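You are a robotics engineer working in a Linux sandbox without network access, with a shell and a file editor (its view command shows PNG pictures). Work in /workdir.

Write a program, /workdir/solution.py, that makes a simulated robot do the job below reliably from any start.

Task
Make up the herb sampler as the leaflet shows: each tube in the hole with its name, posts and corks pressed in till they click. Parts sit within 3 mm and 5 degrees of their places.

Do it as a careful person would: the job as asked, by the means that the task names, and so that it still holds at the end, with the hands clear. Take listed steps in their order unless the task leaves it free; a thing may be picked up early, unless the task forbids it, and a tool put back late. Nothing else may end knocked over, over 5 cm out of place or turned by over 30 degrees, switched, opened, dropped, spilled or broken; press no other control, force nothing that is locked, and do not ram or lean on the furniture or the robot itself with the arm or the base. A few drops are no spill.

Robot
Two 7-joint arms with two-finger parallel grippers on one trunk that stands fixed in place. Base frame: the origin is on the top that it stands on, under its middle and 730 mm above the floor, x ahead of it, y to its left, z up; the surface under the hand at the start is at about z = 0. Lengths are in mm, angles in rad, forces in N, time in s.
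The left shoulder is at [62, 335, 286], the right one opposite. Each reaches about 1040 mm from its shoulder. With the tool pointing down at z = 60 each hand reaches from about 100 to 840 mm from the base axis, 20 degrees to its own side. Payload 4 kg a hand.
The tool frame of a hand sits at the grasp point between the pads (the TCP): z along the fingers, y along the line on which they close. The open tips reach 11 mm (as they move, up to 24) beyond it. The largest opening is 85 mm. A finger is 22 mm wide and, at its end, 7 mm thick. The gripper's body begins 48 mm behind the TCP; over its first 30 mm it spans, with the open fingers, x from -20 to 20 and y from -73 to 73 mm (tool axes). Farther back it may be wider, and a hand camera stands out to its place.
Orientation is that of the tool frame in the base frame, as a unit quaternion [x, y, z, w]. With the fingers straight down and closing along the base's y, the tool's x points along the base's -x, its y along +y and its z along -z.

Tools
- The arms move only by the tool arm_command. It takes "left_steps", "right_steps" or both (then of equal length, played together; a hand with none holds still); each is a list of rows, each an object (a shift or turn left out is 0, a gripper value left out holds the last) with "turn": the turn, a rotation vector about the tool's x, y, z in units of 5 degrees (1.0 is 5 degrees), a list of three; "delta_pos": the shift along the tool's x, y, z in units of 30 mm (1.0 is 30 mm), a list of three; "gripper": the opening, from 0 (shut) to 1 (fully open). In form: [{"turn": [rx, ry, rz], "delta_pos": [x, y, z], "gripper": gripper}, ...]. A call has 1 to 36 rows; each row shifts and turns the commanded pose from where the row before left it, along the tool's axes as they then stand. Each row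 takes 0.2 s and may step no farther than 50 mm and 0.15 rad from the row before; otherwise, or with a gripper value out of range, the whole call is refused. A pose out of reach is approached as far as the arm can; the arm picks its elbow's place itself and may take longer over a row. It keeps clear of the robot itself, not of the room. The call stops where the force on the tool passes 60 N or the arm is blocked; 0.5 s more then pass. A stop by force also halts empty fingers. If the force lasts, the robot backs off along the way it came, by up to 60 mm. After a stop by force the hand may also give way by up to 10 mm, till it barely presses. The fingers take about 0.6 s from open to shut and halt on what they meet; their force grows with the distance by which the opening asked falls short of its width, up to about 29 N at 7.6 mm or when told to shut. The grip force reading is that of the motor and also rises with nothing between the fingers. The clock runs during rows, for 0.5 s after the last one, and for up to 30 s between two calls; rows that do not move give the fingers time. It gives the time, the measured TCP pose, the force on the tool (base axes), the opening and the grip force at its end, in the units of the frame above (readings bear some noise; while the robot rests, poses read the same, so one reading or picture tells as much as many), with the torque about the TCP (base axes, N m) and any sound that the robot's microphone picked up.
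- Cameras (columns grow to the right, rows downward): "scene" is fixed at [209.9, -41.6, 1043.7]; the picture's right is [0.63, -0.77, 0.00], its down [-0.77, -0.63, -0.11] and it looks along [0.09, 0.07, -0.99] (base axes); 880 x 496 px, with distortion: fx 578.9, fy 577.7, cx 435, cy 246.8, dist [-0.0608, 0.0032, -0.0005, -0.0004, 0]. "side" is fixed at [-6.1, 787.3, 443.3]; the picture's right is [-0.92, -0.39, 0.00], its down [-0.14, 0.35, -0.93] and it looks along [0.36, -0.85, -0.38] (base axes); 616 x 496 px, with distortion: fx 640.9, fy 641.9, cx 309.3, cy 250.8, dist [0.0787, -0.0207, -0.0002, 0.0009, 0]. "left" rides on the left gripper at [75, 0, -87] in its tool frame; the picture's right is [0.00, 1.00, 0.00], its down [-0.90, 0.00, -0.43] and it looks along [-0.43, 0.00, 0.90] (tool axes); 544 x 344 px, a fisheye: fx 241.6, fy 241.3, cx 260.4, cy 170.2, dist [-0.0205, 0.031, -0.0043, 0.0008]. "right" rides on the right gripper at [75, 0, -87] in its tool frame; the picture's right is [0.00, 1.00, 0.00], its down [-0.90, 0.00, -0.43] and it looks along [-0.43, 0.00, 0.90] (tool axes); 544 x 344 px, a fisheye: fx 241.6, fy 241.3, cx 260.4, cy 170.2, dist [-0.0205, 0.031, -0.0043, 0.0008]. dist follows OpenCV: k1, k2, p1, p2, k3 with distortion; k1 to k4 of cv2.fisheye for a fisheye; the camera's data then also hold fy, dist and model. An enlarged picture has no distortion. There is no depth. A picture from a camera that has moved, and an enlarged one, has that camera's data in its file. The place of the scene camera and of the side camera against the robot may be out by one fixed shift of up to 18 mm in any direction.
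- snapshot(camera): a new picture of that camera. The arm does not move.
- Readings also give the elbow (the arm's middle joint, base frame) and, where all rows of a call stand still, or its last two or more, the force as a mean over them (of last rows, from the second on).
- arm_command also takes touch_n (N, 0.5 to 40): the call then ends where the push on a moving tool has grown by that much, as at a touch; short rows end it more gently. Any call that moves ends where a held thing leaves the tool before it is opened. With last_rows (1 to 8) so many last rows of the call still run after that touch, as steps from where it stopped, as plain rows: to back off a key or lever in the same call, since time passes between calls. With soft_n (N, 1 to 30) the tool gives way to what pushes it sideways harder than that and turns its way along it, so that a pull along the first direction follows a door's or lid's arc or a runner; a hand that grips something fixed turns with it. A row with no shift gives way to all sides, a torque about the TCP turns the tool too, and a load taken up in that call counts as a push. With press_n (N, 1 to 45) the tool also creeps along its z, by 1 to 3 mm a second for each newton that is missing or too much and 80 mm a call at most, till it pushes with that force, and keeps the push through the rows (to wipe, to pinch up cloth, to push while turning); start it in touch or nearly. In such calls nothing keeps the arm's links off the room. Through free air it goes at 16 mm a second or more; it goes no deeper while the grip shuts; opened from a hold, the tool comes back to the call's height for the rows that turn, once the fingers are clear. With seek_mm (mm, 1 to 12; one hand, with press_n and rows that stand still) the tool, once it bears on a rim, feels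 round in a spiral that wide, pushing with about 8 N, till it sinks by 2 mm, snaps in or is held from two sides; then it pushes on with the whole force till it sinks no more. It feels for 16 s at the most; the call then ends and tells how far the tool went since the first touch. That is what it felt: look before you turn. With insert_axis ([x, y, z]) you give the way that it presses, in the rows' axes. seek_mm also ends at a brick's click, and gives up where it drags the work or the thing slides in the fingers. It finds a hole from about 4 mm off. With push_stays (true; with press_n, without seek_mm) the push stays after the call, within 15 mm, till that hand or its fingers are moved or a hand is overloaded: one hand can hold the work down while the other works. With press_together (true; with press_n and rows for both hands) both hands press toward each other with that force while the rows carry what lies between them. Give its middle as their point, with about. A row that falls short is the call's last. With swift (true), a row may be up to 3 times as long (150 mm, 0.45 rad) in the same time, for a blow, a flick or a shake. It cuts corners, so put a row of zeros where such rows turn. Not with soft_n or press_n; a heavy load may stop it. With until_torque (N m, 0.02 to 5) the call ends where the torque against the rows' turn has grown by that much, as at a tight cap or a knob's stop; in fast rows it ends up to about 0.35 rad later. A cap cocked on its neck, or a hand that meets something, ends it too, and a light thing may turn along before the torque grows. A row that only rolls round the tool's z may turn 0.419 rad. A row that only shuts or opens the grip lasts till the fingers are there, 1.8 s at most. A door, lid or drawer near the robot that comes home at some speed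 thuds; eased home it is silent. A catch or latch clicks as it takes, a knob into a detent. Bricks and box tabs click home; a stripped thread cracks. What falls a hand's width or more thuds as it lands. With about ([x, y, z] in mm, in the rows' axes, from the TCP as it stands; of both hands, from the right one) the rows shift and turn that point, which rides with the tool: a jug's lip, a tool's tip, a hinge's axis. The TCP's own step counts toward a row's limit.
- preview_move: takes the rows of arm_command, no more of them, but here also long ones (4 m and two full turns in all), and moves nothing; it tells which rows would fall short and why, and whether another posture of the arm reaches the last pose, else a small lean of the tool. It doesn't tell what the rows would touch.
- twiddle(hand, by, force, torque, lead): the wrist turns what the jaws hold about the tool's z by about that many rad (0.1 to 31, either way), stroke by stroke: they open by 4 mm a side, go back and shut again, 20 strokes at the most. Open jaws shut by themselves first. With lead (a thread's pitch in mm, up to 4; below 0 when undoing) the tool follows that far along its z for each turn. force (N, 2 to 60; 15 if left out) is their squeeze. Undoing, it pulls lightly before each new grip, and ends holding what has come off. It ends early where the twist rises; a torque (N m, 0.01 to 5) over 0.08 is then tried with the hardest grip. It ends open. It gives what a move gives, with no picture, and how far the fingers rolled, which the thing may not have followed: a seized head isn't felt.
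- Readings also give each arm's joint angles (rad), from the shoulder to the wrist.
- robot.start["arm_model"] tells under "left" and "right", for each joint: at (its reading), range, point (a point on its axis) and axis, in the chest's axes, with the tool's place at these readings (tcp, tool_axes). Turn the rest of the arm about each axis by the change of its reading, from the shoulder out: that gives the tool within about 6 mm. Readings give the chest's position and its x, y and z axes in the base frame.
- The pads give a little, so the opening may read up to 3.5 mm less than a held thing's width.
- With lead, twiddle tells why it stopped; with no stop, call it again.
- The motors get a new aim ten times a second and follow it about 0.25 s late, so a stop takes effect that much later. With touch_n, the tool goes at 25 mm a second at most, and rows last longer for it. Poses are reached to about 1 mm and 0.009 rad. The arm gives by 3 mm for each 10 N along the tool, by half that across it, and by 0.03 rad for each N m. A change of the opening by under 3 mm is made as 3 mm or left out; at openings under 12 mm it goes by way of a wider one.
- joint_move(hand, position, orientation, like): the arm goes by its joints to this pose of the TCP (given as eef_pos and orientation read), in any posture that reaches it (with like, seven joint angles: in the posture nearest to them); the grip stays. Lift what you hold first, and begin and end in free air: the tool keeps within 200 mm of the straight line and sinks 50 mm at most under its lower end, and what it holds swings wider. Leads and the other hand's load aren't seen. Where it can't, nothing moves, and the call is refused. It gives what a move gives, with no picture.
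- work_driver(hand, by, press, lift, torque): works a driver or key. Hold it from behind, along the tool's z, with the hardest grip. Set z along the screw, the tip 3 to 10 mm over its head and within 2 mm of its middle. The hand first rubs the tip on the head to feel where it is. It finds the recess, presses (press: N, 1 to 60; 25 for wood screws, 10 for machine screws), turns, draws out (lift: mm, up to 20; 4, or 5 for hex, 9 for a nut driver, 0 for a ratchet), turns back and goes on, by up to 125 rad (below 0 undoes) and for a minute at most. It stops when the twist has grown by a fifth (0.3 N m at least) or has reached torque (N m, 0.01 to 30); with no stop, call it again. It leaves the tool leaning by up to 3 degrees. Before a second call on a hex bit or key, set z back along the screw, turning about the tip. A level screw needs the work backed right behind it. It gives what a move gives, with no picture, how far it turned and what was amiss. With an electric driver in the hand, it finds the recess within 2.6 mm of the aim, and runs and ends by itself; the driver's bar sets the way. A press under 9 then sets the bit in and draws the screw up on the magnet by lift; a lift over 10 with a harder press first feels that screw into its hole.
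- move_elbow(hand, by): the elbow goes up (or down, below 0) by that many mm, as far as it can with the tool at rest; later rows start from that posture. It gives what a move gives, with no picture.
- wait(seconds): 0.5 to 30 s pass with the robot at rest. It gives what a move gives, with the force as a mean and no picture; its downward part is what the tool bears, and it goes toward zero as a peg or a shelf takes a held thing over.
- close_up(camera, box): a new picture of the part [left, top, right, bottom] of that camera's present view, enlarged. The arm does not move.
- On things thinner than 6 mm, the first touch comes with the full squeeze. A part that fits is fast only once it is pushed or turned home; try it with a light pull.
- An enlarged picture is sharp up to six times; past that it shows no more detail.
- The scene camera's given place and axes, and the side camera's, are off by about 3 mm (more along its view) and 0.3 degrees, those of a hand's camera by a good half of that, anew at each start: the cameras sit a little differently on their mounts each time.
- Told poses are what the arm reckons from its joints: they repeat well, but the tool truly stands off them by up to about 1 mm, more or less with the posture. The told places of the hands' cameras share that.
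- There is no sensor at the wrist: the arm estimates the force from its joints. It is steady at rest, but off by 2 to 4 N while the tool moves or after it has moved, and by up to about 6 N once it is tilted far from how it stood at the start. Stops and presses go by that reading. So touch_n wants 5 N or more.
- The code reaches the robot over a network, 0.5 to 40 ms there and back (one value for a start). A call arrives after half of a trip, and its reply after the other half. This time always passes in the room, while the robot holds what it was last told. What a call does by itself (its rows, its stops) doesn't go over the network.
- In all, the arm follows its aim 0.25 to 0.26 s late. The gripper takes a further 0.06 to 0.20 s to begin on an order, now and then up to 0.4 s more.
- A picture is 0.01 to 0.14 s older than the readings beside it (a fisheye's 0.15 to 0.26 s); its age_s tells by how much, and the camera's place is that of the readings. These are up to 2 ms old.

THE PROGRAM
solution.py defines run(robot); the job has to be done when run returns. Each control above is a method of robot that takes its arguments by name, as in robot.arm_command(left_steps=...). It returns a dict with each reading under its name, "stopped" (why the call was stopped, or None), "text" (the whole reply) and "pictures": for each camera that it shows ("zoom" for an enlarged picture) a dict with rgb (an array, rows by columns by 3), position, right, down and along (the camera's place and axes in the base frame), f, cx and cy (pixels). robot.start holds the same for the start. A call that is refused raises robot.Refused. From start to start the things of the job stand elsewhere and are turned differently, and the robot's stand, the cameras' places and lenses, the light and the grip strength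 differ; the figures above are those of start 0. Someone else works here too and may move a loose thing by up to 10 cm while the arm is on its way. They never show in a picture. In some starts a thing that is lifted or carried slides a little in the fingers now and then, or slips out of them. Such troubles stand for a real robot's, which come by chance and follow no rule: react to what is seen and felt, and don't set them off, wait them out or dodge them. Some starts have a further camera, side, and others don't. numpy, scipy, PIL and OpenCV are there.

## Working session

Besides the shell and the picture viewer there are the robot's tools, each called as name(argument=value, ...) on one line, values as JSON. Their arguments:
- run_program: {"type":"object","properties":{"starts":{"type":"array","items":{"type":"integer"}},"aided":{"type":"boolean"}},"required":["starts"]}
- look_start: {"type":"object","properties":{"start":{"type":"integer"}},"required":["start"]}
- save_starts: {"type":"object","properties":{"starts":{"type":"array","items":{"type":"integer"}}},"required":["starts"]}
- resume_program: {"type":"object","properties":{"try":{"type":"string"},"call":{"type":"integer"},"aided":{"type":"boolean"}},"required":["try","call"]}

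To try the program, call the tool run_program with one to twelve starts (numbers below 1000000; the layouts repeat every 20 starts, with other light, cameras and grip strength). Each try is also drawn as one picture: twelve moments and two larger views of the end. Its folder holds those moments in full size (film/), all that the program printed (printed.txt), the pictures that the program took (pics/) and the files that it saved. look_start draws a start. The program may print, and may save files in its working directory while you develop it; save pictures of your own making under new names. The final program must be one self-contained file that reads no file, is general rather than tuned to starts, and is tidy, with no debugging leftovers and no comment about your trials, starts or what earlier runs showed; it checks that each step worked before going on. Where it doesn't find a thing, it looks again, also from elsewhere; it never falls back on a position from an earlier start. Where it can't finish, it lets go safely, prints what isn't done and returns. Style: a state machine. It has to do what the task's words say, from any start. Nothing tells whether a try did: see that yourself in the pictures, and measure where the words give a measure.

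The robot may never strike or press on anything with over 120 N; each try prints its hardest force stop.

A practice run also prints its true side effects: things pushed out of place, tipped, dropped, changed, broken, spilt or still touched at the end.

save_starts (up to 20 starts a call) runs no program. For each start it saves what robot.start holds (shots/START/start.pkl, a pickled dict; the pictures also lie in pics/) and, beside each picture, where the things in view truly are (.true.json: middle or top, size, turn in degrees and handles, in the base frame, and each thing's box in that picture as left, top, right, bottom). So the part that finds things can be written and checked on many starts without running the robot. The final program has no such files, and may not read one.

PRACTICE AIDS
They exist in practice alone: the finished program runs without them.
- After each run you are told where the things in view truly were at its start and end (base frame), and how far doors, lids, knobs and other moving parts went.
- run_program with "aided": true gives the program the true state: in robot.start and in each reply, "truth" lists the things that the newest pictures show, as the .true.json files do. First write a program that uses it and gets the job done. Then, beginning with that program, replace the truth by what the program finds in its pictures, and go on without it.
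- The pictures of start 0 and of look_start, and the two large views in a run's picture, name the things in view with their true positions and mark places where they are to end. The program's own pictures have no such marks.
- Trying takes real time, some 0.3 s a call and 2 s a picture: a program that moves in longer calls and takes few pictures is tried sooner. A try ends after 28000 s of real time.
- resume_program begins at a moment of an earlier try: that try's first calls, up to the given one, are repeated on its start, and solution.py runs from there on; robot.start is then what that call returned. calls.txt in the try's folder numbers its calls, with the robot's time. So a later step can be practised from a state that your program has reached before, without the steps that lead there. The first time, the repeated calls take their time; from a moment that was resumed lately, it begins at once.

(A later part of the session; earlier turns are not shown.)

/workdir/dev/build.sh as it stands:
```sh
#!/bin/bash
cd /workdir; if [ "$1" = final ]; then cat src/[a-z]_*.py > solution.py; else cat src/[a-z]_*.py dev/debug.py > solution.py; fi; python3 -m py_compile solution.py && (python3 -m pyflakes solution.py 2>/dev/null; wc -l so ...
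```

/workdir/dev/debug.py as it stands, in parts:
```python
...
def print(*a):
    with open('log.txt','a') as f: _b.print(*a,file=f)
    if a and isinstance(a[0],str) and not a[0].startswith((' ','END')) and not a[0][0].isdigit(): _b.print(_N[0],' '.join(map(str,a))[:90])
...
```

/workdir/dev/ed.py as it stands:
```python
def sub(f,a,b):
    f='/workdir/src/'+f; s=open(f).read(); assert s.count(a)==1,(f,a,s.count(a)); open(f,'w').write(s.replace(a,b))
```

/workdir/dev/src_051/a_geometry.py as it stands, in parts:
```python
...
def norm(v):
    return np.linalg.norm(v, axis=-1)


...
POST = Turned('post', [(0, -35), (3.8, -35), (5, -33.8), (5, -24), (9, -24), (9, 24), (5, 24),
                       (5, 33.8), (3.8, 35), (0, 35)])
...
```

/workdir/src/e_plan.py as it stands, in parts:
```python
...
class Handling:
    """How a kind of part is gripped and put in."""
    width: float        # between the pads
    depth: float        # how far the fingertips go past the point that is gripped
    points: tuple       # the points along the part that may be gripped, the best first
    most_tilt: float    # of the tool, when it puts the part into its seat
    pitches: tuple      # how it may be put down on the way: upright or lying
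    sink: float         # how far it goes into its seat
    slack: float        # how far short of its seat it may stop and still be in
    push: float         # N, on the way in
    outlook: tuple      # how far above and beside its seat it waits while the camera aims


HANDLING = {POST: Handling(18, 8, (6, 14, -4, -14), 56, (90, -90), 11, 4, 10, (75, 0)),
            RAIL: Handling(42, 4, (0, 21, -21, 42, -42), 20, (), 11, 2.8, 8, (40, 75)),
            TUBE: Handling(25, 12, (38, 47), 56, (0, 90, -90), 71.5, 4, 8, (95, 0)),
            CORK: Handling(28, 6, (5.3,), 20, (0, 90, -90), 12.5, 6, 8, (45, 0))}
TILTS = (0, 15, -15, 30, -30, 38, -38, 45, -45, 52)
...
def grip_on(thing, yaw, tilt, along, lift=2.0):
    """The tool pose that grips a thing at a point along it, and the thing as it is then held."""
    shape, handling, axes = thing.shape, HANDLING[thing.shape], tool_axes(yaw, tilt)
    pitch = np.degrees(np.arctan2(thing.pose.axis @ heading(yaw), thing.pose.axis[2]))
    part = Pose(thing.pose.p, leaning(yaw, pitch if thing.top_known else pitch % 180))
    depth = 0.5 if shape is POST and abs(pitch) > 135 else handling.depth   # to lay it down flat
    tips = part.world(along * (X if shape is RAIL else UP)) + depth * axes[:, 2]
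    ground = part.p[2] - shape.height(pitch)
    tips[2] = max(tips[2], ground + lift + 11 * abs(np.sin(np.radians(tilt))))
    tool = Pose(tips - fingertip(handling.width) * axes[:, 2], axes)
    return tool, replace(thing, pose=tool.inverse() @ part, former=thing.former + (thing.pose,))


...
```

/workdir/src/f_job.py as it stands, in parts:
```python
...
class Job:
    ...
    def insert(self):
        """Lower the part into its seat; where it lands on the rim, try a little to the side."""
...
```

```bash
cd /workdir && f(){ grep -v -E '^    (tube|cork|rail|post) ' runs/$1/log.txt | cut -c1-170 | awk -v a=$2 -v b=$3 '/^[0-9]+ t/{n=$1} n>=a&&n<=b'; }; f 053_start66 60 104; echo ......; f 053_start66 680 746; echo .....; f 053_start565 850 898
```

```text
63 t64 c14 CHOOSE
    plan 4.5 right [ 284.  -137.6   37.8] (-42,38) open 32 post [ 272.2 -126.8   18.9] tilt 90.0 az -42 sc 0.71 herb None
63 t64 c15 APPROACH
    seen post [ 271.9 -126.4   18.7] tilt 90.0 az -42 sc 0.70 moved [-0.3  0.4 -0.3] 
    plan 4.2 right [ 283.7 -137.2   37.5] (-42,38) open 32 post [ 271.9 -126.4   18.7] tilt 90.0 az -42 sc 0.70 herb None
69 t74 c16 GRASP
       F [1.4, 0.5, 0.5]
    feel 10N from [ 14.51 -14.01  25.39] to [1.01 0.69 0.09] 
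76 t82 c16 CARRY
    placing 2.1 seat 1 [282.8 -91.6  72.2] (-225,-52)
    load w17.9 [-0.18  0.23 -0.13] [-0.3 -2.6  0.4] sc 0.63 
83 t93 c16 INSERT
    rack [0.3  0.04 0.  ] 0.07 deg sc 0.86
       F [0.7, 0.3, 1.6]
    feel 10N from [ 0.68  0.53 21.45] to [-0.22  0.13  7.85] TOUCH
91 t102 c16 CHOOSE
91 t102 c16 PRESS
       F [0.9, 0.8, 0.4]
    feel 24N from [-0.52  0.1  22.25] to [-0.12  0.3  13.75] TOUCH
97 t112 c16 CHOOSE
    plan 6.3 right [380.4 -89.8  37.8] (-214,38) open 32 post [393.7 -98.7  18.9] tilt 90.0 az -34 sc 0.73 herb None
97 t112 c18 APPROACH
    seen post [384.5 -84.2  18.4] tilt 90.0 az -6 sc 0.26 moved [-9.2 14.5 -0.5] 
approach: the post is not where it was
103 t120 c18 RECOVER
......
684 t786 c106 CHOOSE
684 t786 c106 PRESS
       heard: snap
       F [-2.0, -2.7, 25.1]
    feel 26N from [-0.06  0.06 23.05] to [ 1.84  2.46 12.85] 
691 t795 c106 CHOOSE
    plan 2.0 right [ 281.9 -379.9   35.4] (-195,-15) open 42 cork [ 277.5 -378.7   13. ] tilt 0.0 az 0 sc 0.64 herb None
691 t795 c107 APPROACH
    seen cork [ 279.4 -381.8   12.7] tilt 180.0 az -0 sc 0.58 moved [ 1.9 -3.1 -0.4] 
    plan 20.7 right [ 291.5 -378.5   26.2] (-165,-45) open 42 cork [ 279.4 -381.8   12.7] tilt 180.0 az -0 sc 0.58 herb None
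696 t800 c109 APPROACH
    seen cork [ 279.5 -381.6   12.6] tilt 180.0 az -0 sc 0.63 moved [ 0.1  0.2 -0. ] 
    plan 20.7 right [ 291.6 -378.4   26.2] (-165,-45) open 42 cork [ 279.5 -381.6   12.6] tilt 180.0 az -0 sc 0.63 herb None
701 t806 c111 GRASP
       F [0.7, 1.0, -0.3]
    feel 10N from [20.96  5.77 22.9 ] to [1.26 0.07 0.1 ] 
707 t814 c111 CARRY
    placing 5.0 seat None [400.6 155.5  37.7] (-90,45)
      STOP stopped in row 12 (right hand): the held thing left the tool; the commanded pose is now the measured one
carry: a cork slipped out of the fingers
710 t818 c112 RECOVER
712 t820 c112 SURVEY
728 t824 c117 CALIBRATE
    fix [array([-0.53,  0.39, -0.54]), array([ 0.81, -0.01, -0.65])] base [269.8  39.9  21. ] tilt 0.0 az -90 sc 0.85 board [330.4  39.3   5. ] tilt 0.0 az 90 sc 0.59
728 t824 c117 CHOOSE
    plan 10.5 left [420.6  82.3  37.8] (61,38) open 42 cork [412.7  68.2  23.8] tilt 90.0 az 61 sc 0.59 herb None
728 t824 c118 APPROACH
    seen cork [410.8  68.9  21. ] tilt 90.0 az 60 sc 0.69 moved [-1.9  0.7 -2.8] 
    plan 9.8 left [418.9  82.9  35. ] (60,38) open 42 cork [410.8  68.9  21. ] tilt 90.0 az 60 sc 0.69 herb None
734 t844 c119 GRASP
       F [-1.1, 0.4, 0.1]
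    feel 10N from [ 9.39 16.49 25.14] to [-0.21  0.49  0.04] 
741 t852 c119 CARRY
    placing 2.3 seat None [367.4  51.4  39.5] (-120,-52)
      STOP stopped in row 7 (left hand): the held thing left the tool; the commanded pose is now the measured one
carry: a cork slipped out of the fingers
745 t859 c120 RECOVER
.....
856 t1004 c165 GRASP
       F [0.8, 1.1, -0.8]
    feel 10N from [ 20.08 -11.81  21.96] to [-0.62  0.29  0.36] 
862 t1015 c165 CARRY
    placing 6.3 seat None [412.7 -97.3  35.8] (-240,45)
    load w27.6 [-0.96  0.16  1.03] [-0.1 -0.1  0.1] sc 0.60 
874 t1027 c165 SET_DOWN
       F [-0.1, -3.3, 1.2]
    feel 7N from [ 0.25  0.5  12.73] to [-0.95 -0.3   0.43] 
878 t1032 c165 CHOOSE
    plan 10.5 right [ 428.5 -124.8   36.6] (-240,-45) open 42 cork [ 419.6 -109.4   23.9] tilt 90.0 az -60 sc 0.60 herb None
878 t1032 c166 APPROACH
    seen cork [ 420.8 -108.3   24.6] tilt 90.0 az -60 sc 0.68 moved [1.2 1.1 0.7] 
    plan 9.9 right [ 429.7 -123.8   37.2] (-240,-45) open 42 cork [ 420.8 -108.3   24.6] tilt 90.0 az -60 sc 0.68 herb None
886 t1040 c168 GRASP
       F [0.9, 0.9, -0.7]
    feel 10N from [ 11.11 -19.73  21.86] to [ 0.21 -0.03  0.86] 
892 t1049 c168 CARRY
    placing 1.2 seat None [371.8  34.1  41. ] (-30,45)
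      STOP stopped in row 5 (right hand): the held thing left the tool; the commanded pose is now the measured one
carry: a cork slipped out of the fingers
897 t1058 c168 RECOVER
```

```bash
cd /workdir && cat > dev/slips.py <<'E'
import re,glob,collections
N=collections.Counter(); S=collections.Counter(); ev=[]
for f in sorted(glob.glob('/workdir/runs/0[2-9]*/log.txt')):
    plan=None; cur=None; inj=False; stop=''; k=0
    for l in open(f):
        m=re.match(r'    plan [\d.]+ (\w+) \[.*?\] \((-?\d+),(-?\d+)\) open \d+ (\w+) \[.*?\] tilt ([\d.]+)',l)
        if m: plan=(m[4],int(round(float(m[5])/45)*45),abs(int(m[3]))>20)
        if re.match(r'\d+ t\d+.* GRASP',l) and plan: cur=plan; N[cur]+=1; inj=False; k+=1; stop=''
        if 'INJECT' in l: inj=True
        if 'STOP' in l: stop=l.strip()[:40]
        if re.match(r'\w+: .*slipped',l) and not inj and cur: S[cur]+=1; ev.append((f.split('/')[-2],k,cur,l.strip()[:30],stop))
for k in sorted(N): print(k,N[k],S[k])
for e in ev: print(e)
E
python3 dev/slips.py; grep -l slipped runs/04[0-3]*/printed.txt | xargs grep slipped
```

```text
('cork', 0, False) 388 0
('cork', 0, True) 3 0
('cork', 90, False) 36 2
('cork', 90, True) 50 2
('cork', 180, True) 28 1
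('post', 90, False) 89 1
('post', 90, True) 293 0
('post', 180, True) 88 0
('rail', 0, False) 91 3
('rail', 45, False) 5 0
('tube', 0, False) 383 1
('tube', 0, True) 19 0
('tube', 45, False) 1 0
('tube', 90, False) 2 0
('tube', 90, True) 11 0
('022_start41', 5, ('rail', 0, False), 'carry: a rail slipped out of t', 'STOP stopped in row 2 (left hand): the h')
('027_start105', 10, ('tube', 0, False), 'insert: a tube slipped out of ', 'STOP stopped in row 23 (right hand): the')
('032_start116', 45, ('cork', 90, False), 'carry: a cork slipped out of t', 'STOP stopped in row 16 (right hand): the')
('035_start59', 8, ('rail', 0, False), 'carry: a rail slipped out of t', 'STOP stopped in row 1 (left hand): the h')
('035_start59', 17, ('cork', 90, False), 'carry: a cork slipped out of t', 'STOP stopped in row 18 (right hand): the')
('039_start65', 3, ('post', 90, False), 'carry: a post slipped out of t', 'STOP stopped in row 9 (right hand): the ')
('042_start68', 6, ('rail', 0, False), 'carry: a rail slipped out of t', 'STOP stopped in row 1 (right hand): the ')
('053_start565', 24, ('cork', 90, True), 'carry: a cork slipped out of t', 'STOP stopped in row 5 (right hand): the ')
('053_start66', 19, ('cork', 180, True), 'carry: a cork slipped out of t', 'STOP stopped in row 12 (right hand): the')
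('053_start66', 20, ('cork', 90, True), 'carry: a cork slipped out of t', 'STOP stopped in row 7 (left hand): the h')
runs/040_start402/printed.txt:carry: a rail slipped out of the fingers
runs/040_start402/printed.txt:carry: a cork slipped out of the fingers
runs/040_start405/printed.txt:carry: a cork slipped out of the fingers
runs/040_start405/printed.txt:carry: a cork slipped out of the fingers
runs/041_start418/printed.txt:carry: a post slipped out of the fingers
runs/042_start67/printed.txt:268 carry: a tube slipped out of the fingers
runs/042_start67/printed.txt:368 carry: a cork slipped out of the fingers
runs/042_start68/printed.txt:281 carry: a rail slipped out of the fingers
runs/042_start68/printed.txt:372 carry: a tube slipped out of the fingers
runs/042_start68/printed.txt:575 carry: a cork slipped out of the fingers
runs/043_start542/printed.txt:set_down: a post slipped out of the fingers
runs/043_start612/printed.txt:survey: a post slipped out of the fingers
runs/043_start677/printed.txt:carry: a post slipped out of the fingers
```

```bash
cd /workdir && cat > dev/slides.py <<'E'
import re,glob,collections,numpy as np
for f in sorted(glob.glob('/workdir/runs/0[2-9]*/log.txt')):
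    plan=None; cur=None; k=0; out=[]
    for l in open(f):
        m=re.match(r'    plan [\d.]+ (\w+) \[.*?\] \((-?\d+),(-?\d+)\) open \d+ (\w+) \[.*?\] tilt ([\d.]+)',l)
        if m: plan=(m[4],int(round(float(m[5])/45)*45),int(m[3]))
        if re.match(r'\d+ t\d+.* GRASP',l) and plan: cur=plan; k+=1
        m=re.match(r'    load w([\d.]+) \[(.*?)\] \[(.*?)\] sc ([\d.]+)',l)
        if m:
            d=np.array(m[2].split(),float); r=np.array(m[3].split(),float)
            if np.linalg.norm(d)>3.5 or np.linalg.norm(r)>7: out.append((k,cur,d.round().tolist(),r.round().tolist(),m[4]))
    for o in out: print(f.split('/')[-2],*o)
E
python3 dev/slides.py | tail -90
```

```text
020_start41 1 ('post', 90, 38) [3.0, 0.0, 4.0] [-0.0, -1.0, 0.0] 0.66
023_start102 10 ('tube', 0, -15) [2.0, 1.0, 7.0] [-1.0, -0.0, 0.0] 0.61
023_start102 13 ('cork', 0, -15) [-0.0, 0.0, -0.0] [-0.0, 12.0, 0.0] 0.66
023_start104 11 ('tube', 0, -15) [3.0, 0.0, 11.0] [-0.0, -1.0, 0.0] 0.59
023_start104 13 ('cork', 0, -15) [1.0, 0.0, 3.0] [0.0, -0.0, -0.0] 0.64
023_start104 16 ('cork', 0, -15) [-1.0, 0.0, 4.0] [0.0, -1.0, -0.0] 0.60
023_start106 1 ('post', 90, 45) [-4.0, 0.0, -4.0] [0.0, 0.0, -0.0] 0.59
023_start106 1 ('post', 90, 45) [-4.0, -0.0, -4.0] [0.0, 0.0, -0.0] 0.59
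023_start106 1 ('post', 90, 45) [-4.0, -0.0, -3.0] [0.0, 0.0, -0.0] 0.61
027_start105 4 ('post', 90, 38) [1.0, -0.0, 7.0] [-0.0, -4.0, 0.0] 0.62
027_start108 1 ('post', 90, 45) [-2.0, -0.0, -5.0] [0.0, 20.0, -0.0] 0.54
028_start108 15 ('cork', 180, -45) [-2.0, 0.0, 4.0] [0.0, 0.0, -0.0] 0.58
029_start109 15 ('cork', 0, 0) [0.0, 0.0, 1.0] [-0.0, 11.0, 0.0] 0.62
029_start109 15 ('cork', 0, 0) [1.0, -0.0, -0.0] [0.0, 12.0, -0.0] 0.67
032_start115 5 ('rail', 0, 0) [-0.0, -0.0, 6.0] [-0.0, -0.0, -0.0] 0.74
032_start118 6 ('post', 90, 38) [3.0, 1.0, 3.0] [0.0, -4.0, -0.0] 0.67
032_start118 9 ('tube', 0, -15) [1.0, 0.0, 8.0] [-0.0, 0.0, 0.0] 0.54
033_start201 6 ('tube', 0, -15) [6.0, 1.0, 17.0] [-0.0, 1.0, 0.0] 0.64
033_start208 15 ('cork', 180, -45) [-3.0, 0.0, 2.0] [0.0, 0.0, -0.0] 0.59
037_start329 14 ('cork', 90, -45) [-5.0, -0.0, 10.0] [-0.0, 4.0, -0.0] 0.76
038_start61 11 ('tube', 0, -15) [4.0, 1.0, 14.0] [-0.0, -0.0, 0.0] 0.66
039_start66 10 ('tube', 0, -15) [1.0, 0.0, 5.0] [-0.0, -0.0, 0.0] 0.61
039_start66 13 ('tube', 0, -15) [2.0, 0.0, 6.0] [-0.0, -0.0, 0.0] 0.50
039_start66 20 ('cork', 90, -45) [-7.0, 0.0, 10.0] [0.0, 4.0, 0.0] 0.69
042_start68 3 ('post', 90, -45) [3.0, 1.0, -6.0] [-0.0, -0.0, -0.0] 0.73
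042_start68 18 ('cork', 0, -15) [1.0, 0.0, 4.0] [-0.0, -1.0, 0.0] 0.63
044_start565 11 ('tube', 0, -15) [2.0, 0.0, 6.0] [-0.0, 1.0, 0.0] 0.62
044_start565 12 ('tube', 0, -15) [1.0, 0.0, 4.0] [-0.0, -0.0, 0.0] 0.58
044_start612 2 ('post', 90, -15) [1.0, 1.0, 4.0] [-0.0, -15.0, -0.0] 0.65
044_start612 7 ('tube', 0, -15) [1.0, 0.0, 5.0] [-0.0, -1.0, 0.0] 0.55
050_start565 9 ('rail', 0, 0) [-0.0, -0.0, 4.0] [0.0, -0.0, -0.0] 0.75
051_start612 4 ('post', 90, 45) [0.0, -0.0, 5.0] [-0.0, -5.0, 0.0] 0.63
053_start565 2 ('post', 90, 0) [2.0, 0.0, -2.0] [-0.0, -7.0, 0.0] 0.67
```

```bash
cd /workdir && python3 - <<'E'
import sys; sys.path.insert(0,'dev')
from ed import sub
sub('e_plan.py','''    depth: float        # how far the fingertips go past the point that is gripped
''','''    depths: tuple       # how far the fingertips go past the grip: upright, lying, upside down
''')
sub('e_plan.py','Handling(18, 8, (6','Handling(18, (8, 8, 0.5), (6')
sub('e_plan.py','Handling(42, 4, (0','Handling(42, (4, 4, 4), (0')
sub('e_plan.py','Handling(25, 12, (38','Handling(25, (12, 12, 12), (38')
sub('e_plan.py','Handling(28, 6, (5.3','Handling(28, (6, 10, 8.5), (5.3')
sub('e_plan.py','''    depth = 0.5 if shape is POST and abs(pitch) > 135 else handling.depth   # to lay it down flat
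''','''    depth = handling.depths[round(abs(pitch) / 90)]
''')
E
grep -n "\.depth\b" src/*.py dev/*.py | head; awk 'length>100 {print FILENAME": "FNR": "$0}' src/*.py; sed -n 40,200p dev/ksim.py | cut -c1-220; cat dev/ks.sh
```

```text
dev/final_041.py:1292:    depth = 0.5 if shape is POST and abs(pitch) > 135 else handling.depth   # to lay it down flat
        return h,q,bad
    def arm_command(s,**k):
        h,q,bad=s.play(k,True); s.q[h]=q; s.n+=1; s.t+=.5; return s.reply()
    def preview_move(s,**k): return {'text':'would fall short' if s.play(k,False)[2] else ''}
    def wait(s,seconds): return s.reply()
    def move_elbow(s,hand,by):
        c,q=s.ch[hand],s.q[hand]; lo,hi=c.limits.T+[[.08],[-.08]]; pose=c.forward(q)[2]; z0=c.forward(q)[0][3][2]
        for _ in range(40):
            P,A,T=c.forward(q); n=np.linalg.svd(np.c_[np.cross(A,T.p-P),A*300].T)[2][-1]*.05
            z,q2=max(((c.forward(q+k*n)[0][3][2],q+k*n) for k in(1,-1)),key=lambda x:x[0])
            if z<P[3][2]+.3 or (q2<lo).any() and (q2-q)[q2<lo].min()<0 or (q2>hi).any() and (q2-q)[q2>hi].max()>0 or z>z0+by: break
            q=s.solve(hand,q2,pose)[0]; s.note(hand,q)
        s.q[hand]=q; s.t+=1; s.n+=1; return s.reply()
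    def joint_move(s,hand,position,orientation,like):
        q,e=s.solve(hand,np.clip(like,*s.ch[hand].limits.T),Pose(position,Rotation.from_quat(orientation).as_matrix()),15)
        if e>1: raise s.Refused('no way')
        s.q[hand]=q; s.jm+=1; s.t+=8; s.n+=1; return s.reply()
def layout(seed):
    rng=np.random.default_rng(seed); T={}
    for t in truth(seed%20): T[(t['name'],tuple(np.round(t['centre'],-1)))]=t
    things=[from_truth(t) for t in T.values()]
    room=Room(); room.board=[t for t in things if t.shape is BOARD][0]; room.base=[t for t in things if t.shape is BASE][0]
    room.things=[room.base]+[t for t in things if t.shape not in(BOARD,BASE)]+[Thing(shape,room.board.pose@Pose([*p,BOARD.top+shape.top])) for shape,ps in((CUP,CUP_PLACES),(RING,RING_PLACES)) for p in ps]
    for i,t in enumerate(room.all(TUBE)): t.herb=i
    for t in room.all(POST): t.top_known=False
    if seed>=20:
        for t in room.all(POST)+room.all(CORK):
            for _ in range(200):
                p=t.pose.p+np.r_[rng.uniform(-70,70,2),0]; pitch=90 if t.shape is POST else rng.choice([0,0,0,0,90,180])
                p[2]=t.shape.height(pitch)+10*(room.inside(p)>0); n=t.at(Pose(p,leaning(rng.uniform(0,360),pitch)))
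                if room.clearance(n.balls()[None],[t])[0]>14 and abs(room.inside(p))>18 and p[0]>200: t.pose=n.pose; break
    return room,rng
class Dry(Job):
    def set_up(s):
        r=s.lay; s.park_both(); s.room.board,s.room.base,s.room.things=r.board,r.base,r.things
        for arm in s.room.arms:
            s.use(arm)
            for yaw in (0, np.copysign(90, arm.rest[1]), 180): arm.travel(Pose(r.base.pose.p + [30, 0, 160], tool_axes(yaw)), FULL_OPENING)
        return s.choose
    def survey(s): s.park_both(); return s.choose
    def name_tubes(s): pass
    def recognise(s,v,t): return replace(t,score=1)
    def measure_load(s): pass
    def aim(s): return s.placing.target
    def check_seat(s,*a): pass
    def set_down(s): s.aside+=1; return Job.set_down(s)
    def heard_click(s): c,s.click=s.click,False; return c
    def press(s): s.click=s.part.top_known or s.rng.random()<.5; return Job.press(s)
    def grasp(s):
        if V: print('  grasp %.1f'%s.plan.cost,s.plan.arm.name,s.plan.thing.shape.name,s.plan.tool.p.round(),np.round(tool_angles(s.plan.tool.R)))
        s.robot.width=HANDLING[s.plan.thing.shape].width; s.costs.append(s.plan.cost); a=s.plan.arm; s.mir+=abs(a.posture_at(a.pose)-a.joints).max()>1.8; return Job.grasp(s)
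Arm.look=lambda s,*a:None
def _push(s,goal,force): s.feel(goal,force,4); return 0
Arm.push=_push
def _grip(s,o): s.command([{'gripper':(o or s.robot.width)/85}]) if o or True else 0
Arm.grip=_grip
def rack_seen(view,room,*a,**k): return replace(room.base,score=1)
find_rack=rack_seen
_ic,_gl,_cf,_fo=Arm.is_clear,Arm.glide,Arm.can_follow,Arm.follow
WHY=[]
def is_clear(self,across,goal,opening):
    r=_ic(self,across,goal,opening)
    if V and not r:
        up, down = plumb_line(self.pose, across[0]), plumb_line(across[-1], goal)
        places, axes = stacked(up + across + down); joints, elbows = self.chain.postures(places, axes); room=self.chain.leeway(joints)
        roll=np.unwrap(np.r_[self.joints[6], joints[:, 6]]); lean=joints[:, 1] * self.chain.signs[1]
        L=self.chain.link_balls(elbows, places,axes); H=carried(hand_balls(opening), places, axes)
        w='room' if room[len(up):].min()<.03 else 'roll' if abs(roll[1+len(up):]).max()>3 else 'lean' if lean.min() < min(lean[len(up)], lean[-1], 0) - 0.25 else 'Lth' if self.room.clearance(L).min()<0 else 'Lfix' if sel
        WHY.append('%d%s'%(across[0].p[2],w))
    return r
def can_follow(s,p): r=_cf(s,p); WHY.append('%dCF%d'%(p[0].p[2],r)); return r
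def follow(s,*a): r=_fo(s,*a); WHY.append('F%d'%r); return r
def glide(s,g,o):
    WHY.clear(); p=s.pose; q=s.joints; r=_gl(s,g,o)
    if V and not r: print('   glide',s.name,p.p.round(),np.round(tool_angles(p.R)),q.round(1),'->',g.p.round(),np.round(tool_angles(g.R)),s.chain.postures(*stacked([g]))[0][0].round(1),' '.join(WHY))
    return r
Arm.is_clear,Arm.glide,Arm.can_follow,Arm.follow=is_clear,glide,can_follow,follow
V=len(sys.argv)>3; MOST_TROUBLES=8; MOST_ROUNDS=70
S=pickle.load(open('/workdir/shots/1/start.pkl','rb'))
for seed in (range(int(sys.argv[1]),int(sys.argv[2])) if __name__=='__main__' else ()):
    R=Sim(S); J=R.job=Dry(R); J.lay,J.rng=layout(seed); J.click=False; J.aside=0; J.mir=0; J.costs=[]; t0=time.time()
    J.run(); print('==',seed,'troubles',J.troubles,'mir',J.mir,'aside',J.aside,'jm',R.jm,'t %.0f'%R.t,'cpu %.0f'%(time.time()-t0),'maxcost %.0f'%max(J.costs+[0]),'worst',*R.worst,flush=True)
#!/bin/bash
cd /workdir; m=$(( ($1+$2)/2 )); python3 -u dev/ksim.py $1 $m > /tmp/k0.txt 2>&1 & python3 -u dev/ksim.py $m $2 > /tmp/k1.txt 2>&1; wait; cat /tmp/k0.txt /tmp/k1.txt | grep -v "Not done: [15] of [15] \(rail\|tube\|cork\)" | cut -c1-110 | uniq
```

```bash
cd /workdir && timeout 560 dev/ks.sh 20 44
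```

```text
== 20 troubles 0 mir 0 aside 7 jm 1 t 650 cpu 67 maxcost 22 worst 40 left [380. 460. 260.] [60. -0.] [118. 347
== 21 troubles 0 mir 0 aside 2 jm 1 t 448 cpu 39 maxcost 25 worst 40 left [380. 460. 260.] [60. -0.] [118. 347
== 22 troubles 0 mir 0 aside 3 jm 1 t 479 cpu 41 maxcost 21 worst 33 right [371.  34.  38.] [-30.  45.] [ 387.
== 23 troubles 0 mir 0 aside 3 jm 1 t 512 cpu 34 maxcost 21 worst 35 left [334. -11. 102.] [15. 52.] [384. 182
== 24 troubles 0 mir 0 aside 4 jm 1 t 511 cpu 36 maxcost 22 worst 40 left [380. 460. 260.] [60. -0.] [118. 347
== 25 troubles 0 mir 0 aside 5 jm 1 t 504 cpu 27 maxcost 22 worst 32 left [371. -14.  38.] [30. 45.] [392. 190
== 26 troubles 0 mir 0 aside 7 jm 1 t 635 cpu 35 maxcost 26 worst 33 right [288. -83.  72.] [-195.  -52.] [ 40
== 27 troubles 0 mir 0 aside 5 jm 1 t 545 cpu 33 maxcost 22 worst 32 right [289. -78.  62.] [-180.  -52.] [ 39
== 28 troubles 0 mir 0 aside 4 jm 2 t 537 cpu 27 maxcost 24 worst 26 right [220. 208. 300.] [ 0. -0.] [143. -9
== 29 troubles 0 mir 0 aside 7 jm 1 t 576 cpu 30 maxcost 22 worst 24 left [ 308. -130.  300.] [-173.   38.] [ 
== 30 troubles 0 mir 0 aside 8 jm 1 t 656 cpu 44 maxcost 22 worst 36 right [ 425. -358.   38.] [-120.  -45.] [
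== 31 troubles 0 mir 0 aside 7 jm 1 t 628 cpu 39 maxcost 24 worst 40 left [380. 460. 260.] [60. -0.] [118. 347
== 32 troubles 0 mir 0 aside 5 jm 1 t 485 cpu 44 maxcost 24 worst 40 left [380. 460. 260.] [60. -0.] [118. 347
== 33 troubles 0 mir 0 aside 7 jm 1 t 631 cpu 67 maxcost 25 worst 33 left [416.  71.  38.] [60. 45.] [398. 327
== 34 troubles 0 mir 0 aside 6 jm 1 t 603 cpu 51 maxcost 22 worst 40 left [380. 460. 260.] [60. -0.] [118. 347
== 35 troubles 0 mir 0 aside 4 jm 1 t 486 cpu 36 maxcost 23 worst 40 left [380. 460. 260.] [60. -0.] [118. 347
== 36 troubles 0 mir 0 aside 1 jm 1 t 451 cpu 24 maxcost 22 worst 40 left [368. 422. 300.] [55.  0.] [ 81. 338
== 37 troubles 0 mir 0 aside 4 jm 1 t 478 cpu 23 maxcost 28 worst 30 right [367. 118.  36.] [-60.  52.] [ 378.
== 38 troubles 0 mir 0 aside 6 jm 1 t 584 cpu 32 maxcost 21 worst 34 left [371. -24.  38.] [30. 45.] [397. 197
== 39 troubles 0 mir 0 aside 4 jm 1 t 523 cpu 28 maxcost 22 worst 39 right [288. -83.  72.] [-195.  -52.] [ 39
== 40 troubles 0 mir 0 aside 5 jm 1 t 545 cpu 28 maxcost 22 worst 31 right [372.  25.  82.] [-220.  -42.] [ 31
== 41 troubles 0 mir 0 aside 3 jm 1 t 461 cpu 21 maxcost 23 worst 40 left [380. 460. 260.] [60. -0.] [118. 347
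== 42 troubles 0 mir 0 aside 2 jm 1 t 462 cpu 20 maxcost 22 worst 33 right [371.  34.  38.] [-30.  45.] [ 393.
== 43 troubles 0 mir 0 aside 0 jm 1 t 375 cpu 14 maxcost 10 worst 40 left [380. 460. 260.] [60. -0.] [118. 347
```

```bash
cd /workdir && dev/build.sh; df -h /workdir | tail -1; du -sh runs
```

```text
2123 solution.py
/dev/vda        252G   15G   67G  18% /
13G	runs
```

run_program(starts=[805,806,808,809,812,813,816,819])

```text
start 805: the program ran to its end; ended at 756 s after 694 calls; force stops 0; side effects: none; picture: runs/054_start805/film.png
truly, at the start (base frame, mm): rack rail middle [402.0, 79.0, 16.0], turned -83.0 degrees; mint tube middle [330.0, 240.0, 68.0], turned -120.0 degrees; camomile tube middle [260.0, 360.0, 68.0], turned -105.0 degrees; hibiscus tube middle [330.0, 300.0, 68.0], turned -90.0 degrees; lavender tube middle [260.0, 300.0, 68.0], turned -75.0 degrees; marigold tube middle [260.0, 240.0, 68.0], turned -60.0 degrees; rack post middle [499.0, -194.0, 9.0], turned -50.0 degrees; rack post middle [391.0, -193.0, 19.0], turned 91.0 degrees; cork stopper middle [335.0, -343.0, 14.0], turned 160.0 degrees; cork stopper middle [255.0, -220.0, 23.0], turned -90.0 degrees; cork stopper middle [444.0, -210.0, 23.0], turned 65.0 degrees; cork stopper middle [333.0, -148.0, 23.0], turned -143.0 degrees; cork stopper middle [327.0, -261.0, 23.0], turned 46.0 degrees; herb sampler leaflet middle [625.0, 45.0, 133.0], turned -91.0 degrees; sampler board middle [330.0, 40.0, 19.0], turned -90.0 degrees; rack base middle [270.0, 40.0, 21.0], turned -90.0 degrees
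truly, at the end (base frame, mm): rack rail middle [270.0, 42.0, 86.0], turned -90.0 degrees; mint tube middle [269.0, 126.0, 78.0], turned -135.0 degrees; camomile tube middle [269.0, 84.0, 78.0], turned 148.0 degrees; hibiscus tube middle [270.0, 42.0, 78.0], turned -129.0 degrees; lavender tube middle [270.0, 1.0, 78.0], turned -150.0 degrees; marigold tube middle [270.0, -42.0, 78.0], turned 15.0 degrees; rack post middle [270.0, -76.0, 56.0], turned 102.0 degrees; rack post middle [269.0, 160.0, 56.0], turned 20.0 degrees; cork stopper middle [269.0, 84.0, 136.0], turned 130.0 degrees; cork stopper middle [270.0, 1.0, 136.0], turned 165.0 degrees; cork stopper middle [269.0, 126.0, 136.0], turned -55.0 degrees; cork stopper middle [270.0, -42.0, 136.0], turned -112.0 degrees; cork stopper middle [270.0, 42.0, 136.0], turned -29.0 degrees
81 grasp: the fingers met something on the way to the post

start 806: the program ran to its end; ended at 828 s after 725 calls; force stops 0; side effects: none; picture: runs/054_start806/film.png
truly, at the start (base frame, mm): rack rail middle [417.0, 187.0, 16.0], turned 80.0 degrees; mint tube middle [330.0, 240.0, 68.0], turned -120.0 degrees; camomile tube middle [260.0, 360.0, 68.0], turned -105.0 degrees; hibiscus tube middle [330.0, 300.0, 68.0], turned -90.0 degrees; lavender tube middle [260.0, 300.0, 68.0], turned -75.0 degrees; marigold tube middle [260.0, 240.0, 68.0], turned -60.0 degrees; rack post middle [393.0, -98.0, 19.0], turned -125.0 degrees; rack post middle [272.0, -126.0, 19.0], turned -133.0 degrees; cork stopper middle [408.0, -266.0, 23.0], turned -8.0 degrees; cork stopper middle [393.0, -331.0, 13.0], turned -160.0 degrees; cork stopper middle [286.0, -266.0, 23.0], turned 100.0 degrees; cork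 stopper middle [436.0, -22.0, 23.0], turned -130.0 degrees; cork stopper middle [280.0, -381.0, 13.0], turned -177.0 degrees; herb sampler leaflet middle [587.0, -30.0, 133.0], turned -90.0 degrees; sampler board middle [330.0, 40.0, 19.0], turned -90.0 degrees; rack base middle [270.0, 40.0, 21.0], turned -90.0 degrees
truly, at the end (base frame, mm): rack rail middle [270.0, 41.0, 86.0], turned 91.0 degrees; mint tube middle [269.0, 125.0, 78.0], turned -134.0 degrees; camomile tube middle [269.0, 83.0, 78.0], turned 149.0 degrees; hibiscus tube middle [270.0, 42.0, 78.0], turned -119.0 degrees; lavender tube middle [270.0, -1.0, 78.0], turned -150.0 degrees; marigold tube middle [271.0, -43.0, 78.0], turned 16.0 degrees; rack post middle [268.0, 159.0, 56.0], turned 44.0 degrees; rack post middle [271.0, -77.0, 56.0], turned -41.0 degrees; cork stopper middle [270.0, 42.0, 136.0], turned -142.0 degrees; cork stopper middle [271.0, -43.0, 136.0], turned -100.0 degrees; cork stopper middle [269.0, 83.0, 136.0], turned 10.0 degrees; cork stopper middle [270.0, -1.0, 136.0], turned -174.0 degrees; cork stopper middle [269.0, 125.0, 136.0], turned 41.0 degrees

start 808: the program ran to its end; ended at 990 s after 859 calls; force stops 0; side effects: none; picture: runs/054_start808/film.png
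truly, at the start (base frame, mm): rack rail middle [340.0, 90.0, 16.0], turned -90.0 degrees; mint tube middle [280.0, 290.0, 68.0], turned -120.0 degrees; camomile tube middle [210.0, 410.0, 68.0], turned -105.0 degrees; hibiscus tube middle [280.0, 350.0, 68.0], turned -90.0 degrees; lavender tube middle [210.0, 350.0, 68.0], turned -75.0 degrees; marigold tube middle [210.0, 290.0, 68.0], turned -60.0 degrees; rack post middle [283.0, 30.0, 19.0], turned 153.0 degrees; rack post middle [259.0, -258.0, 19.0], turned -151.0 degrees; cork stopper middle [228.0, -133.0, 23.0], turned 85.0 degrees; cork stopper middle [376.0, -261.0, 23.0], turned -4.0 degrees; cork stopper middle [343.0, -138.0, 23.0], turned -162.0 degrees; cork stopper middle [461.0, -112.0, 13.0], turned 19.0 degrees; cork stopper middle [310.0, -218.0, 23.0], turned 157.0 degrees; herb sampler leaflet middle [565.0, 19.0, 133.0], turned -87.0 degrees; rack base middle [220.0, 90.0, 21.0], turned -90.0 degrees; sampler board middle [280.0, 90.0, 19.0], turned -90.0 degrees
truly, at the end (base frame, mm): rack rail middle [220.0, 89.0, 86.0], turned -90.0 degrees; mint tube middle [220.0, 174.0, 78.0], turned -150.0 degrees; camomile tube middle [220.0, 132.0, 78.0], turned 150.0 degrees; hibiscus tube middle [220.0, 89.0, 78.0], turned -150.0 degrees; lavender tube middle [220.0, 47.0, 78.0], turned -165.0 degrees; marigold tube middle [220.0, 5.0, 78.0], turned 27.0 degrees; rack post middle [220.0, -29.0, 56.0], turned 5.0 degrees; rack post middle [219.0, 207.0, 56.0], turned -63.0 degrees; cork stopper middle [220.0, 132.0, 136.0], turned -36.0 degrees; cork stopper middle [220.0, 47.0, 136.0], turned -94.0 degrees; cork stopper middle [220.0, 5.0, 136.0], turned 47.0 degrees; cork stopper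 middle [220.0, 174.0, 136.0], turned 99.0 degrees; cork stopper middle [220.0, 89.0, 136.0], turned 68.0 degrees

start 809: the program ran to its end; ended at 653 s after 597 calls; force stops 0; side effects: none; picture: runs/054_start809/film.png
truly, at the start (base frame, mm): rack rail middle [412.0, 112.0, 16.0], turned -95.0 degrees; mint tube middle [330.0, 140.0, 68.0], turned -120.0 degrees; camomile tube middle [260.0, 260.0, 68.0], turned -105.0 degrees; hibiscus tube middle [330.0, 200.0, 68.0], turned -90.0 degrees; lavender tube middle [260.0, 200.0, 68.0], turned -75.0 degrees; marigold tube middle [260.0, 140.0, 68.0], turned -60.0 degrees; rack post middle [424.0, -125.0, 19.0], turned 140.0 degrees; rack post middle [363.0, -380.0, 19.0], turned 164.0 degrees; cork stopper middle [347.0, -309.0, 23.0], turned -168.0 degrees; cork stopper middle [287.0, -332.0, 23.0], turned -54.0 degrees; cork stopper middle [424.0, -343.0, 23.0], turned 140.0 degrees; cork stopper middle [308.0, -238.0, 23.0], turned -168.0 degrees; cork stopper middle [335.0, -474.0, 13.0], turned -33.0 degrees; herb sampler leaflet middle [617.0, -82.0, 133.0], turned -93.0 degrees; sampler board middle [330.0, -60.0, 19.0], turned -90.0 degrees; rack base middle [270.0, -60.0, 21.0], turned -90.0 degrees
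truly, at the end (base frame, mm): rack rail middle [271.0, -60.0, 86.0], turned 90.0 degrees; mint tube middle [271.0, 25.0, 78.0], turned -135.0 degrees; camomile tube middle [271.0, -17.0, 78.0], turned -15.0 degrees; hibiscus tube middle [270.0, -59.0, 78.0], turned -15.0 degrees; lavender tube middle [270.0, -101.0, 78.0], turned 29.0 degrees; marigold tube middle [270.0, -143.0, 78.0], turned 45.0 degrees; rack post middle [270.0, -177.0, 56.0], turned 47.0 degrees; rack post middle [270.0, 59.0, 56.0], turned -32.0 degrees; cork stopper middle [270.0, -101.0, 136.0], turned -107.0 degrees; cork stopper middle [271.0, -17.0, 136.0], turned 3.0 degrees; cork stopper middle [270.0, -143.0, 136.0], turned -129.0 degrees; cork stopper middle [270.0, -59.0, 136.0], turned -108.0 degrees; cork stopper middle [271.0, 25.0, 136.0], turned 106.0 degrees
435 approach: the cork is not where it was

start 812: the program ran to its end; ended at 769 s after 674 calls; force stops 0; side effects: none; picture: runs/054_start812/film.png
truly, at the start (base frame, mm): rack rail middle [390.0, -60.0, 16.0], turned -90.0 degrees; mint tube middle [330.0, 140.0, 68.0], turned -120.0 degrees; camomile tube middle [260.0, 260.0, 68.0], turned -105.0 degrees; hibiscus tube middle [330.0, 200.0, 68.0], turned -90.0 degrees; lavender tube middle [260.0, 200.0, 68.0], turned -75.0 degrees; marigold tube middle [260.0, 140.0, 68.0], turned -60.0 degrees; rack post middle [372.0, -224.0, 19.0], turned -171.0 degrees; rack post middle [250.0, -350.0, 19.0], turned 159.0 degrees; cork stopper middle [500.0, -395.0, 13.0], turned -89.0 degrees; cork stopper middle [277.0, -225.0, 23.0], turned -165.0 degrees; cork stopper middle [392.0, -415.0, 23.0], turned 10.0 degrees; cork stopper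 middle [320.0, -260.0, 23.0], turned -90.0 degrees; cork stopper middle [335.0, -347.0, 23.0], turned 94.0 degrees; herb sampler leaflet middle [602.0, -119.0, 133.0], turned -92.0 degrees; sampler board middle [330.0, -60.0, 19.0], turned -90.0 degrees; rack base middle [270.0, -60.0, 21.0], turned -90.0 degrees
truly, at the end (base frame, mm): rack rail middle [271.0, -59.0, 86.0], turned -90.0 degrees; mint tube middle [270.0, 25.0, 78.0], turned -119.0 degrees; camomile tube middle [270.0, -17.0, 78.0], turned -30.0 degrees; hibiscus tube middle [270.0, -59.0, 78.0], turned 0.0 degrees; lavender tube middle [270.0, -101.0, 78.0], turned 30.0 degrees; marigold tube middle [270.0, -143.0, 78.0], turned 60.0 degrees; rack post middle [271.0, -177.0, 56.0], turned -43.0 degrees; rack post middle [269.0, 59.0, 56.0], turned -4.0 degrees; cork stopper middle [270.0, -17.0, 136.0], turned -73.0 degrees; cork stopper middle [270.0, 25.0, 136.0], turned 180.0 degrees; cork stopper middle [271.0, -143.0, 136.0], turned 85.0 degrees; cork stopper middle [270.0, -59.0, 136.0], turned -44.0 degrees; cork stopper middle [270.0, -101.0, 136.0], turned 154.0 degrees

start 813: the program ran to its end; ended at 843 s after 751 calls; force stops 0; side effects: none; picture: runs/054_start813/film.png
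truly, at the start (base frame, mm): rack rail middle [407.0, 188.0, 16.0], turned -98.0 degrees; mint tube middle [330.0, 290.0, 68.0], turned -120.0 degrees; camomile tube middle [260.0, 410.0, 68.0], turned -105.0 degrees; hibiscus tube middle [330.0, 350.0, 68.0], turned -90.0 degrees; lavender tube middle [260.0, 350.0, 68.0], turned -75.0 degrees; marigold tube middle [260.0, 290.0, 68.0], turned -60.0 degrees; rack post middle [386.0, -132.0, 19.0], turned -136.0 degrees; rack post middle [267.0, -323.0, 9.0], turned 89.0 degrees; cork stopper middle [325.0, -164.0, 23.0], turned 95.0 degrees; cork stopper middle [446.0, -221.0, 23.0], turned -40.0 degrees; cork stopper middle [336.0, -288.0, 14.0], turned 180.0 degrees; cork stopper middle [335.0, -50.0, 23.0], turned 2.0 degrees; cork stopper middle [302.0, -116.0, 23.0], turned 168.0 degrees; herb sampler leaflet middle [576.0, 36.0, 133.0], turned -94.0 degrees; sampler board middle [330.0, 90.0, 19.0], turned -90.0 degrees; rack base middle [270.0, 90.0, 21.0], turned -90.0 degrees
truly, at the end (base frame, mm): rack rail middle [271.0, 91.0, 86.0], turned -90.0 degrees; mint tube middle [270.0, 175.0, 78.0], turned -150.0 degrees; camomile tube middle [270.0, 133.0, 78.0], turned 150.0 degrees; hibiscus tube middle [271.0, 91.0, 78.0], turned -120.0 degrees; lavender tube middle [271.0, 49.0, 78.0], turned -165.0 degrees; marigold tube middle [271.0, 7.0, 78.0], turned -44.0 degrees; rack post middle [269.0, 209.0, 56.0], turned 43.0 degrees; rack post middle [270.0, -27.0, 56.0], turned 9.0 degrees; cork stopper middle [271.0, 91.0, 136.0], turned -10.0 degrees; cork stopper middle [271.0, 49.0, 136.0], turned -101.0 degrees; cork stopper middle [270.0, 175.0, 136.0], turned -26.0 degrees; cork stopper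 middle [271.0, 7.0, 136.0], turned 48.0 degrees; cork stopper middle [270.0, 133.0, 136.0], turned 93.0 degrees

start 816: the program ran to its end; ended at 883 s after 759 calls; force stops 0; side effects: none; picture: runs/054_start816/film.png
truly, at the start (base frame, mm): rack rail middle [340.0, 40.0, 16.0], turned -90.0 degrees; mint tube middle [280.0, 240.0, 68.0], turned -120.0 degrees; camomile tube middle [210.0, 360.0, 68.0], turned -105.0 degrees; hibiscus tube middle [280.0, 300.0, 68.0], turned -90.0 degrees; lavender tube middle [210.0, 300.0, 68.0], turned -75.0 degrees; marigold tube middle [210.0, 240.0, 68.0], turned -60.0 degrees; rack post middle [333.0, -118.0, 19.0], turned 123.0 degrees; rack post middle [287.0, -258.0, 19.0], turned -105.0 degrees; cork stopper middle [370.0, -206.0, 23.0], turned -106.0 degrees; cork stopper middle [415.0, -258.0, 13.0], turned 78.0 degrees; cork stopper middle [218.0, -282.0, 23.0], turned -90.0 degrees; cork stopper middle [414.0, -131.0, 13.0], turned -100.0 degrees; cork stopper middle [339.0, -315.0, 23.0], turned 3.0 degrees; herb sampler leaflet middle [570.0, 8.0, 133.0], turned -89.0 degrees; sampler board middle [280.0, 40.0, 19.0], turned -90.0 degrees; rack base middle [220.0, 40.0, 21.0], turned -90.0 degrees
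truly, at the end (base frame, mm): rack rail middle [90.0, 25.0, 24.0], turned -32.0 degrees; mint tube middle [221.0, 136.0, 78.0], turned -146.0 degrees; camomile tube middle [219.0, 101.0, 83.0], turned 156.0 degrees; hibiscus tube middle [220.0, 40.0, 78.0], turned -131.0 degrees; lavender tube middle [220.0, -1.0, 78.0], turned -58.0 degrees; marigold tube middle [231.0, -50.0, 79.0], turned 32.0 degrees; rack post middle [220.0, 158.0, 56.0], turned -69.0 degrees; rack post middle [220.0, -78.0, 56.0], turned 11.0 degrees; cork stopper middle [370.0, -206.0, 23.0], turned -106.0 degrees; cork stopper middle [415.0, -258.0, 13.0], turned 78.0 degrees; cork stopper middle [218.0, -282.0, 23.0], turned -90.0 degrees; cork stopper middle [414.0, -131.0, 13.0], turned -100.0 degrees; cork stopper middle [339.0, -315.0, 23.0], turned 3.0 degrees
573 insert: the rack is not in sight
604 insert: the rack is not in sight
633 insert: the rack is not in sight
661 insert: the rack is not in sight
689 insert: the rack is not in sight
717 insert: the rack is not in sight
745 insert: the rack is not in sight
759 Not done: 1 of 1 rails not in place.
759 Not done: 2 of 5 tubes not in place.
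759 Not done: 5 of 5 corks not in place.

start 819: the program ran to its end; ended at 803 s after 705 calls; force stops 0; side effects: none; picture: runs/054_start819/film.png
truly, at the start (base frame, mm): rack rail middle [390.0, 40.0, 16.0], turned -90.0 degrees; mint tube middle [330.0, 240.0, 68.0], turned -120.0 degrees; camomile tube middle [260.0, 360.0, 68.0], turned -105.0 degrees; hibiscus tube middle [330.0, 300.0, 68.0], turned -90.0 degrees; lavender tube middle [260.0, 300.0, 68.0], turned -75.0 degrees; marigold tube middle [260.0, 240.0, 68.0], turned -60.0 degrees; rack post middle [312.0, -129.0, 19.0], turned 143.0 degrees; rack post middle [428.0, -313.0, 19.0], turned 164.0 degrees; cork stopper middle [356.0, -293.0, 23.0], turned -72.0 degrees; cork stopper middle [425.0, -259.0, 23.0], turned 180.0 degrees; cork stopper middle [271.0, -316.0, 23.0], turned -115.0 degrees; cork stopper middle [471.0, -80.0, 13.0], turned 94.0 degrees; cork stopper middle [332.0, -184.0, 23.0], turned -131.0 degrees; herb sampler leaflet middle [593.0, 93.0, 133.0], turned -91.0 degrees; sampler board middle [330.0, 40.0, 19.0], turned -90.0 degrees; rack base middle [270.0, 40.0, 21.0], turned -90.0 degrees
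truly, at the end (base frame, mm): rack rail middle [271.0, 39.0, 86.0], turned -90.0 degrees; mint tube middle [271.0, 123.0, 78.0], turned -135.0 degrees; camomile tube middle [270.0, 81.0, 78.0], turned 148.0 degrees; hibiscus tube middle [270.0, 40.0, 78.0], turned -136.0 degrees; lavender tube middle [271.0, -2.0, 78.0], turned -150.0 degrees; marigold tube middle [271.0, -44.0, 78.0], turned -29.0 degrees; rack post middle [271.0, -78.0, 56.0], turned 18.0 degrees; rack post middle [270.0, 158.0, 56.0], turned -47.0 degrees; cork stopper middle [270.0, 39.0, 136.0], turned -137.0 degrees; cork stopper middle [271.0, -2.0, 136.0], turned 166.0 degrees; cork stopper middle [270.0, 81.0, 136.0], turned 170.0 degrees; cork stopper middle [271.0, 123.0, 136.0], turned 85.0 degrees; cork stopper middle [271.0, -44.0, 136.0], turned -100.0 degrees
```

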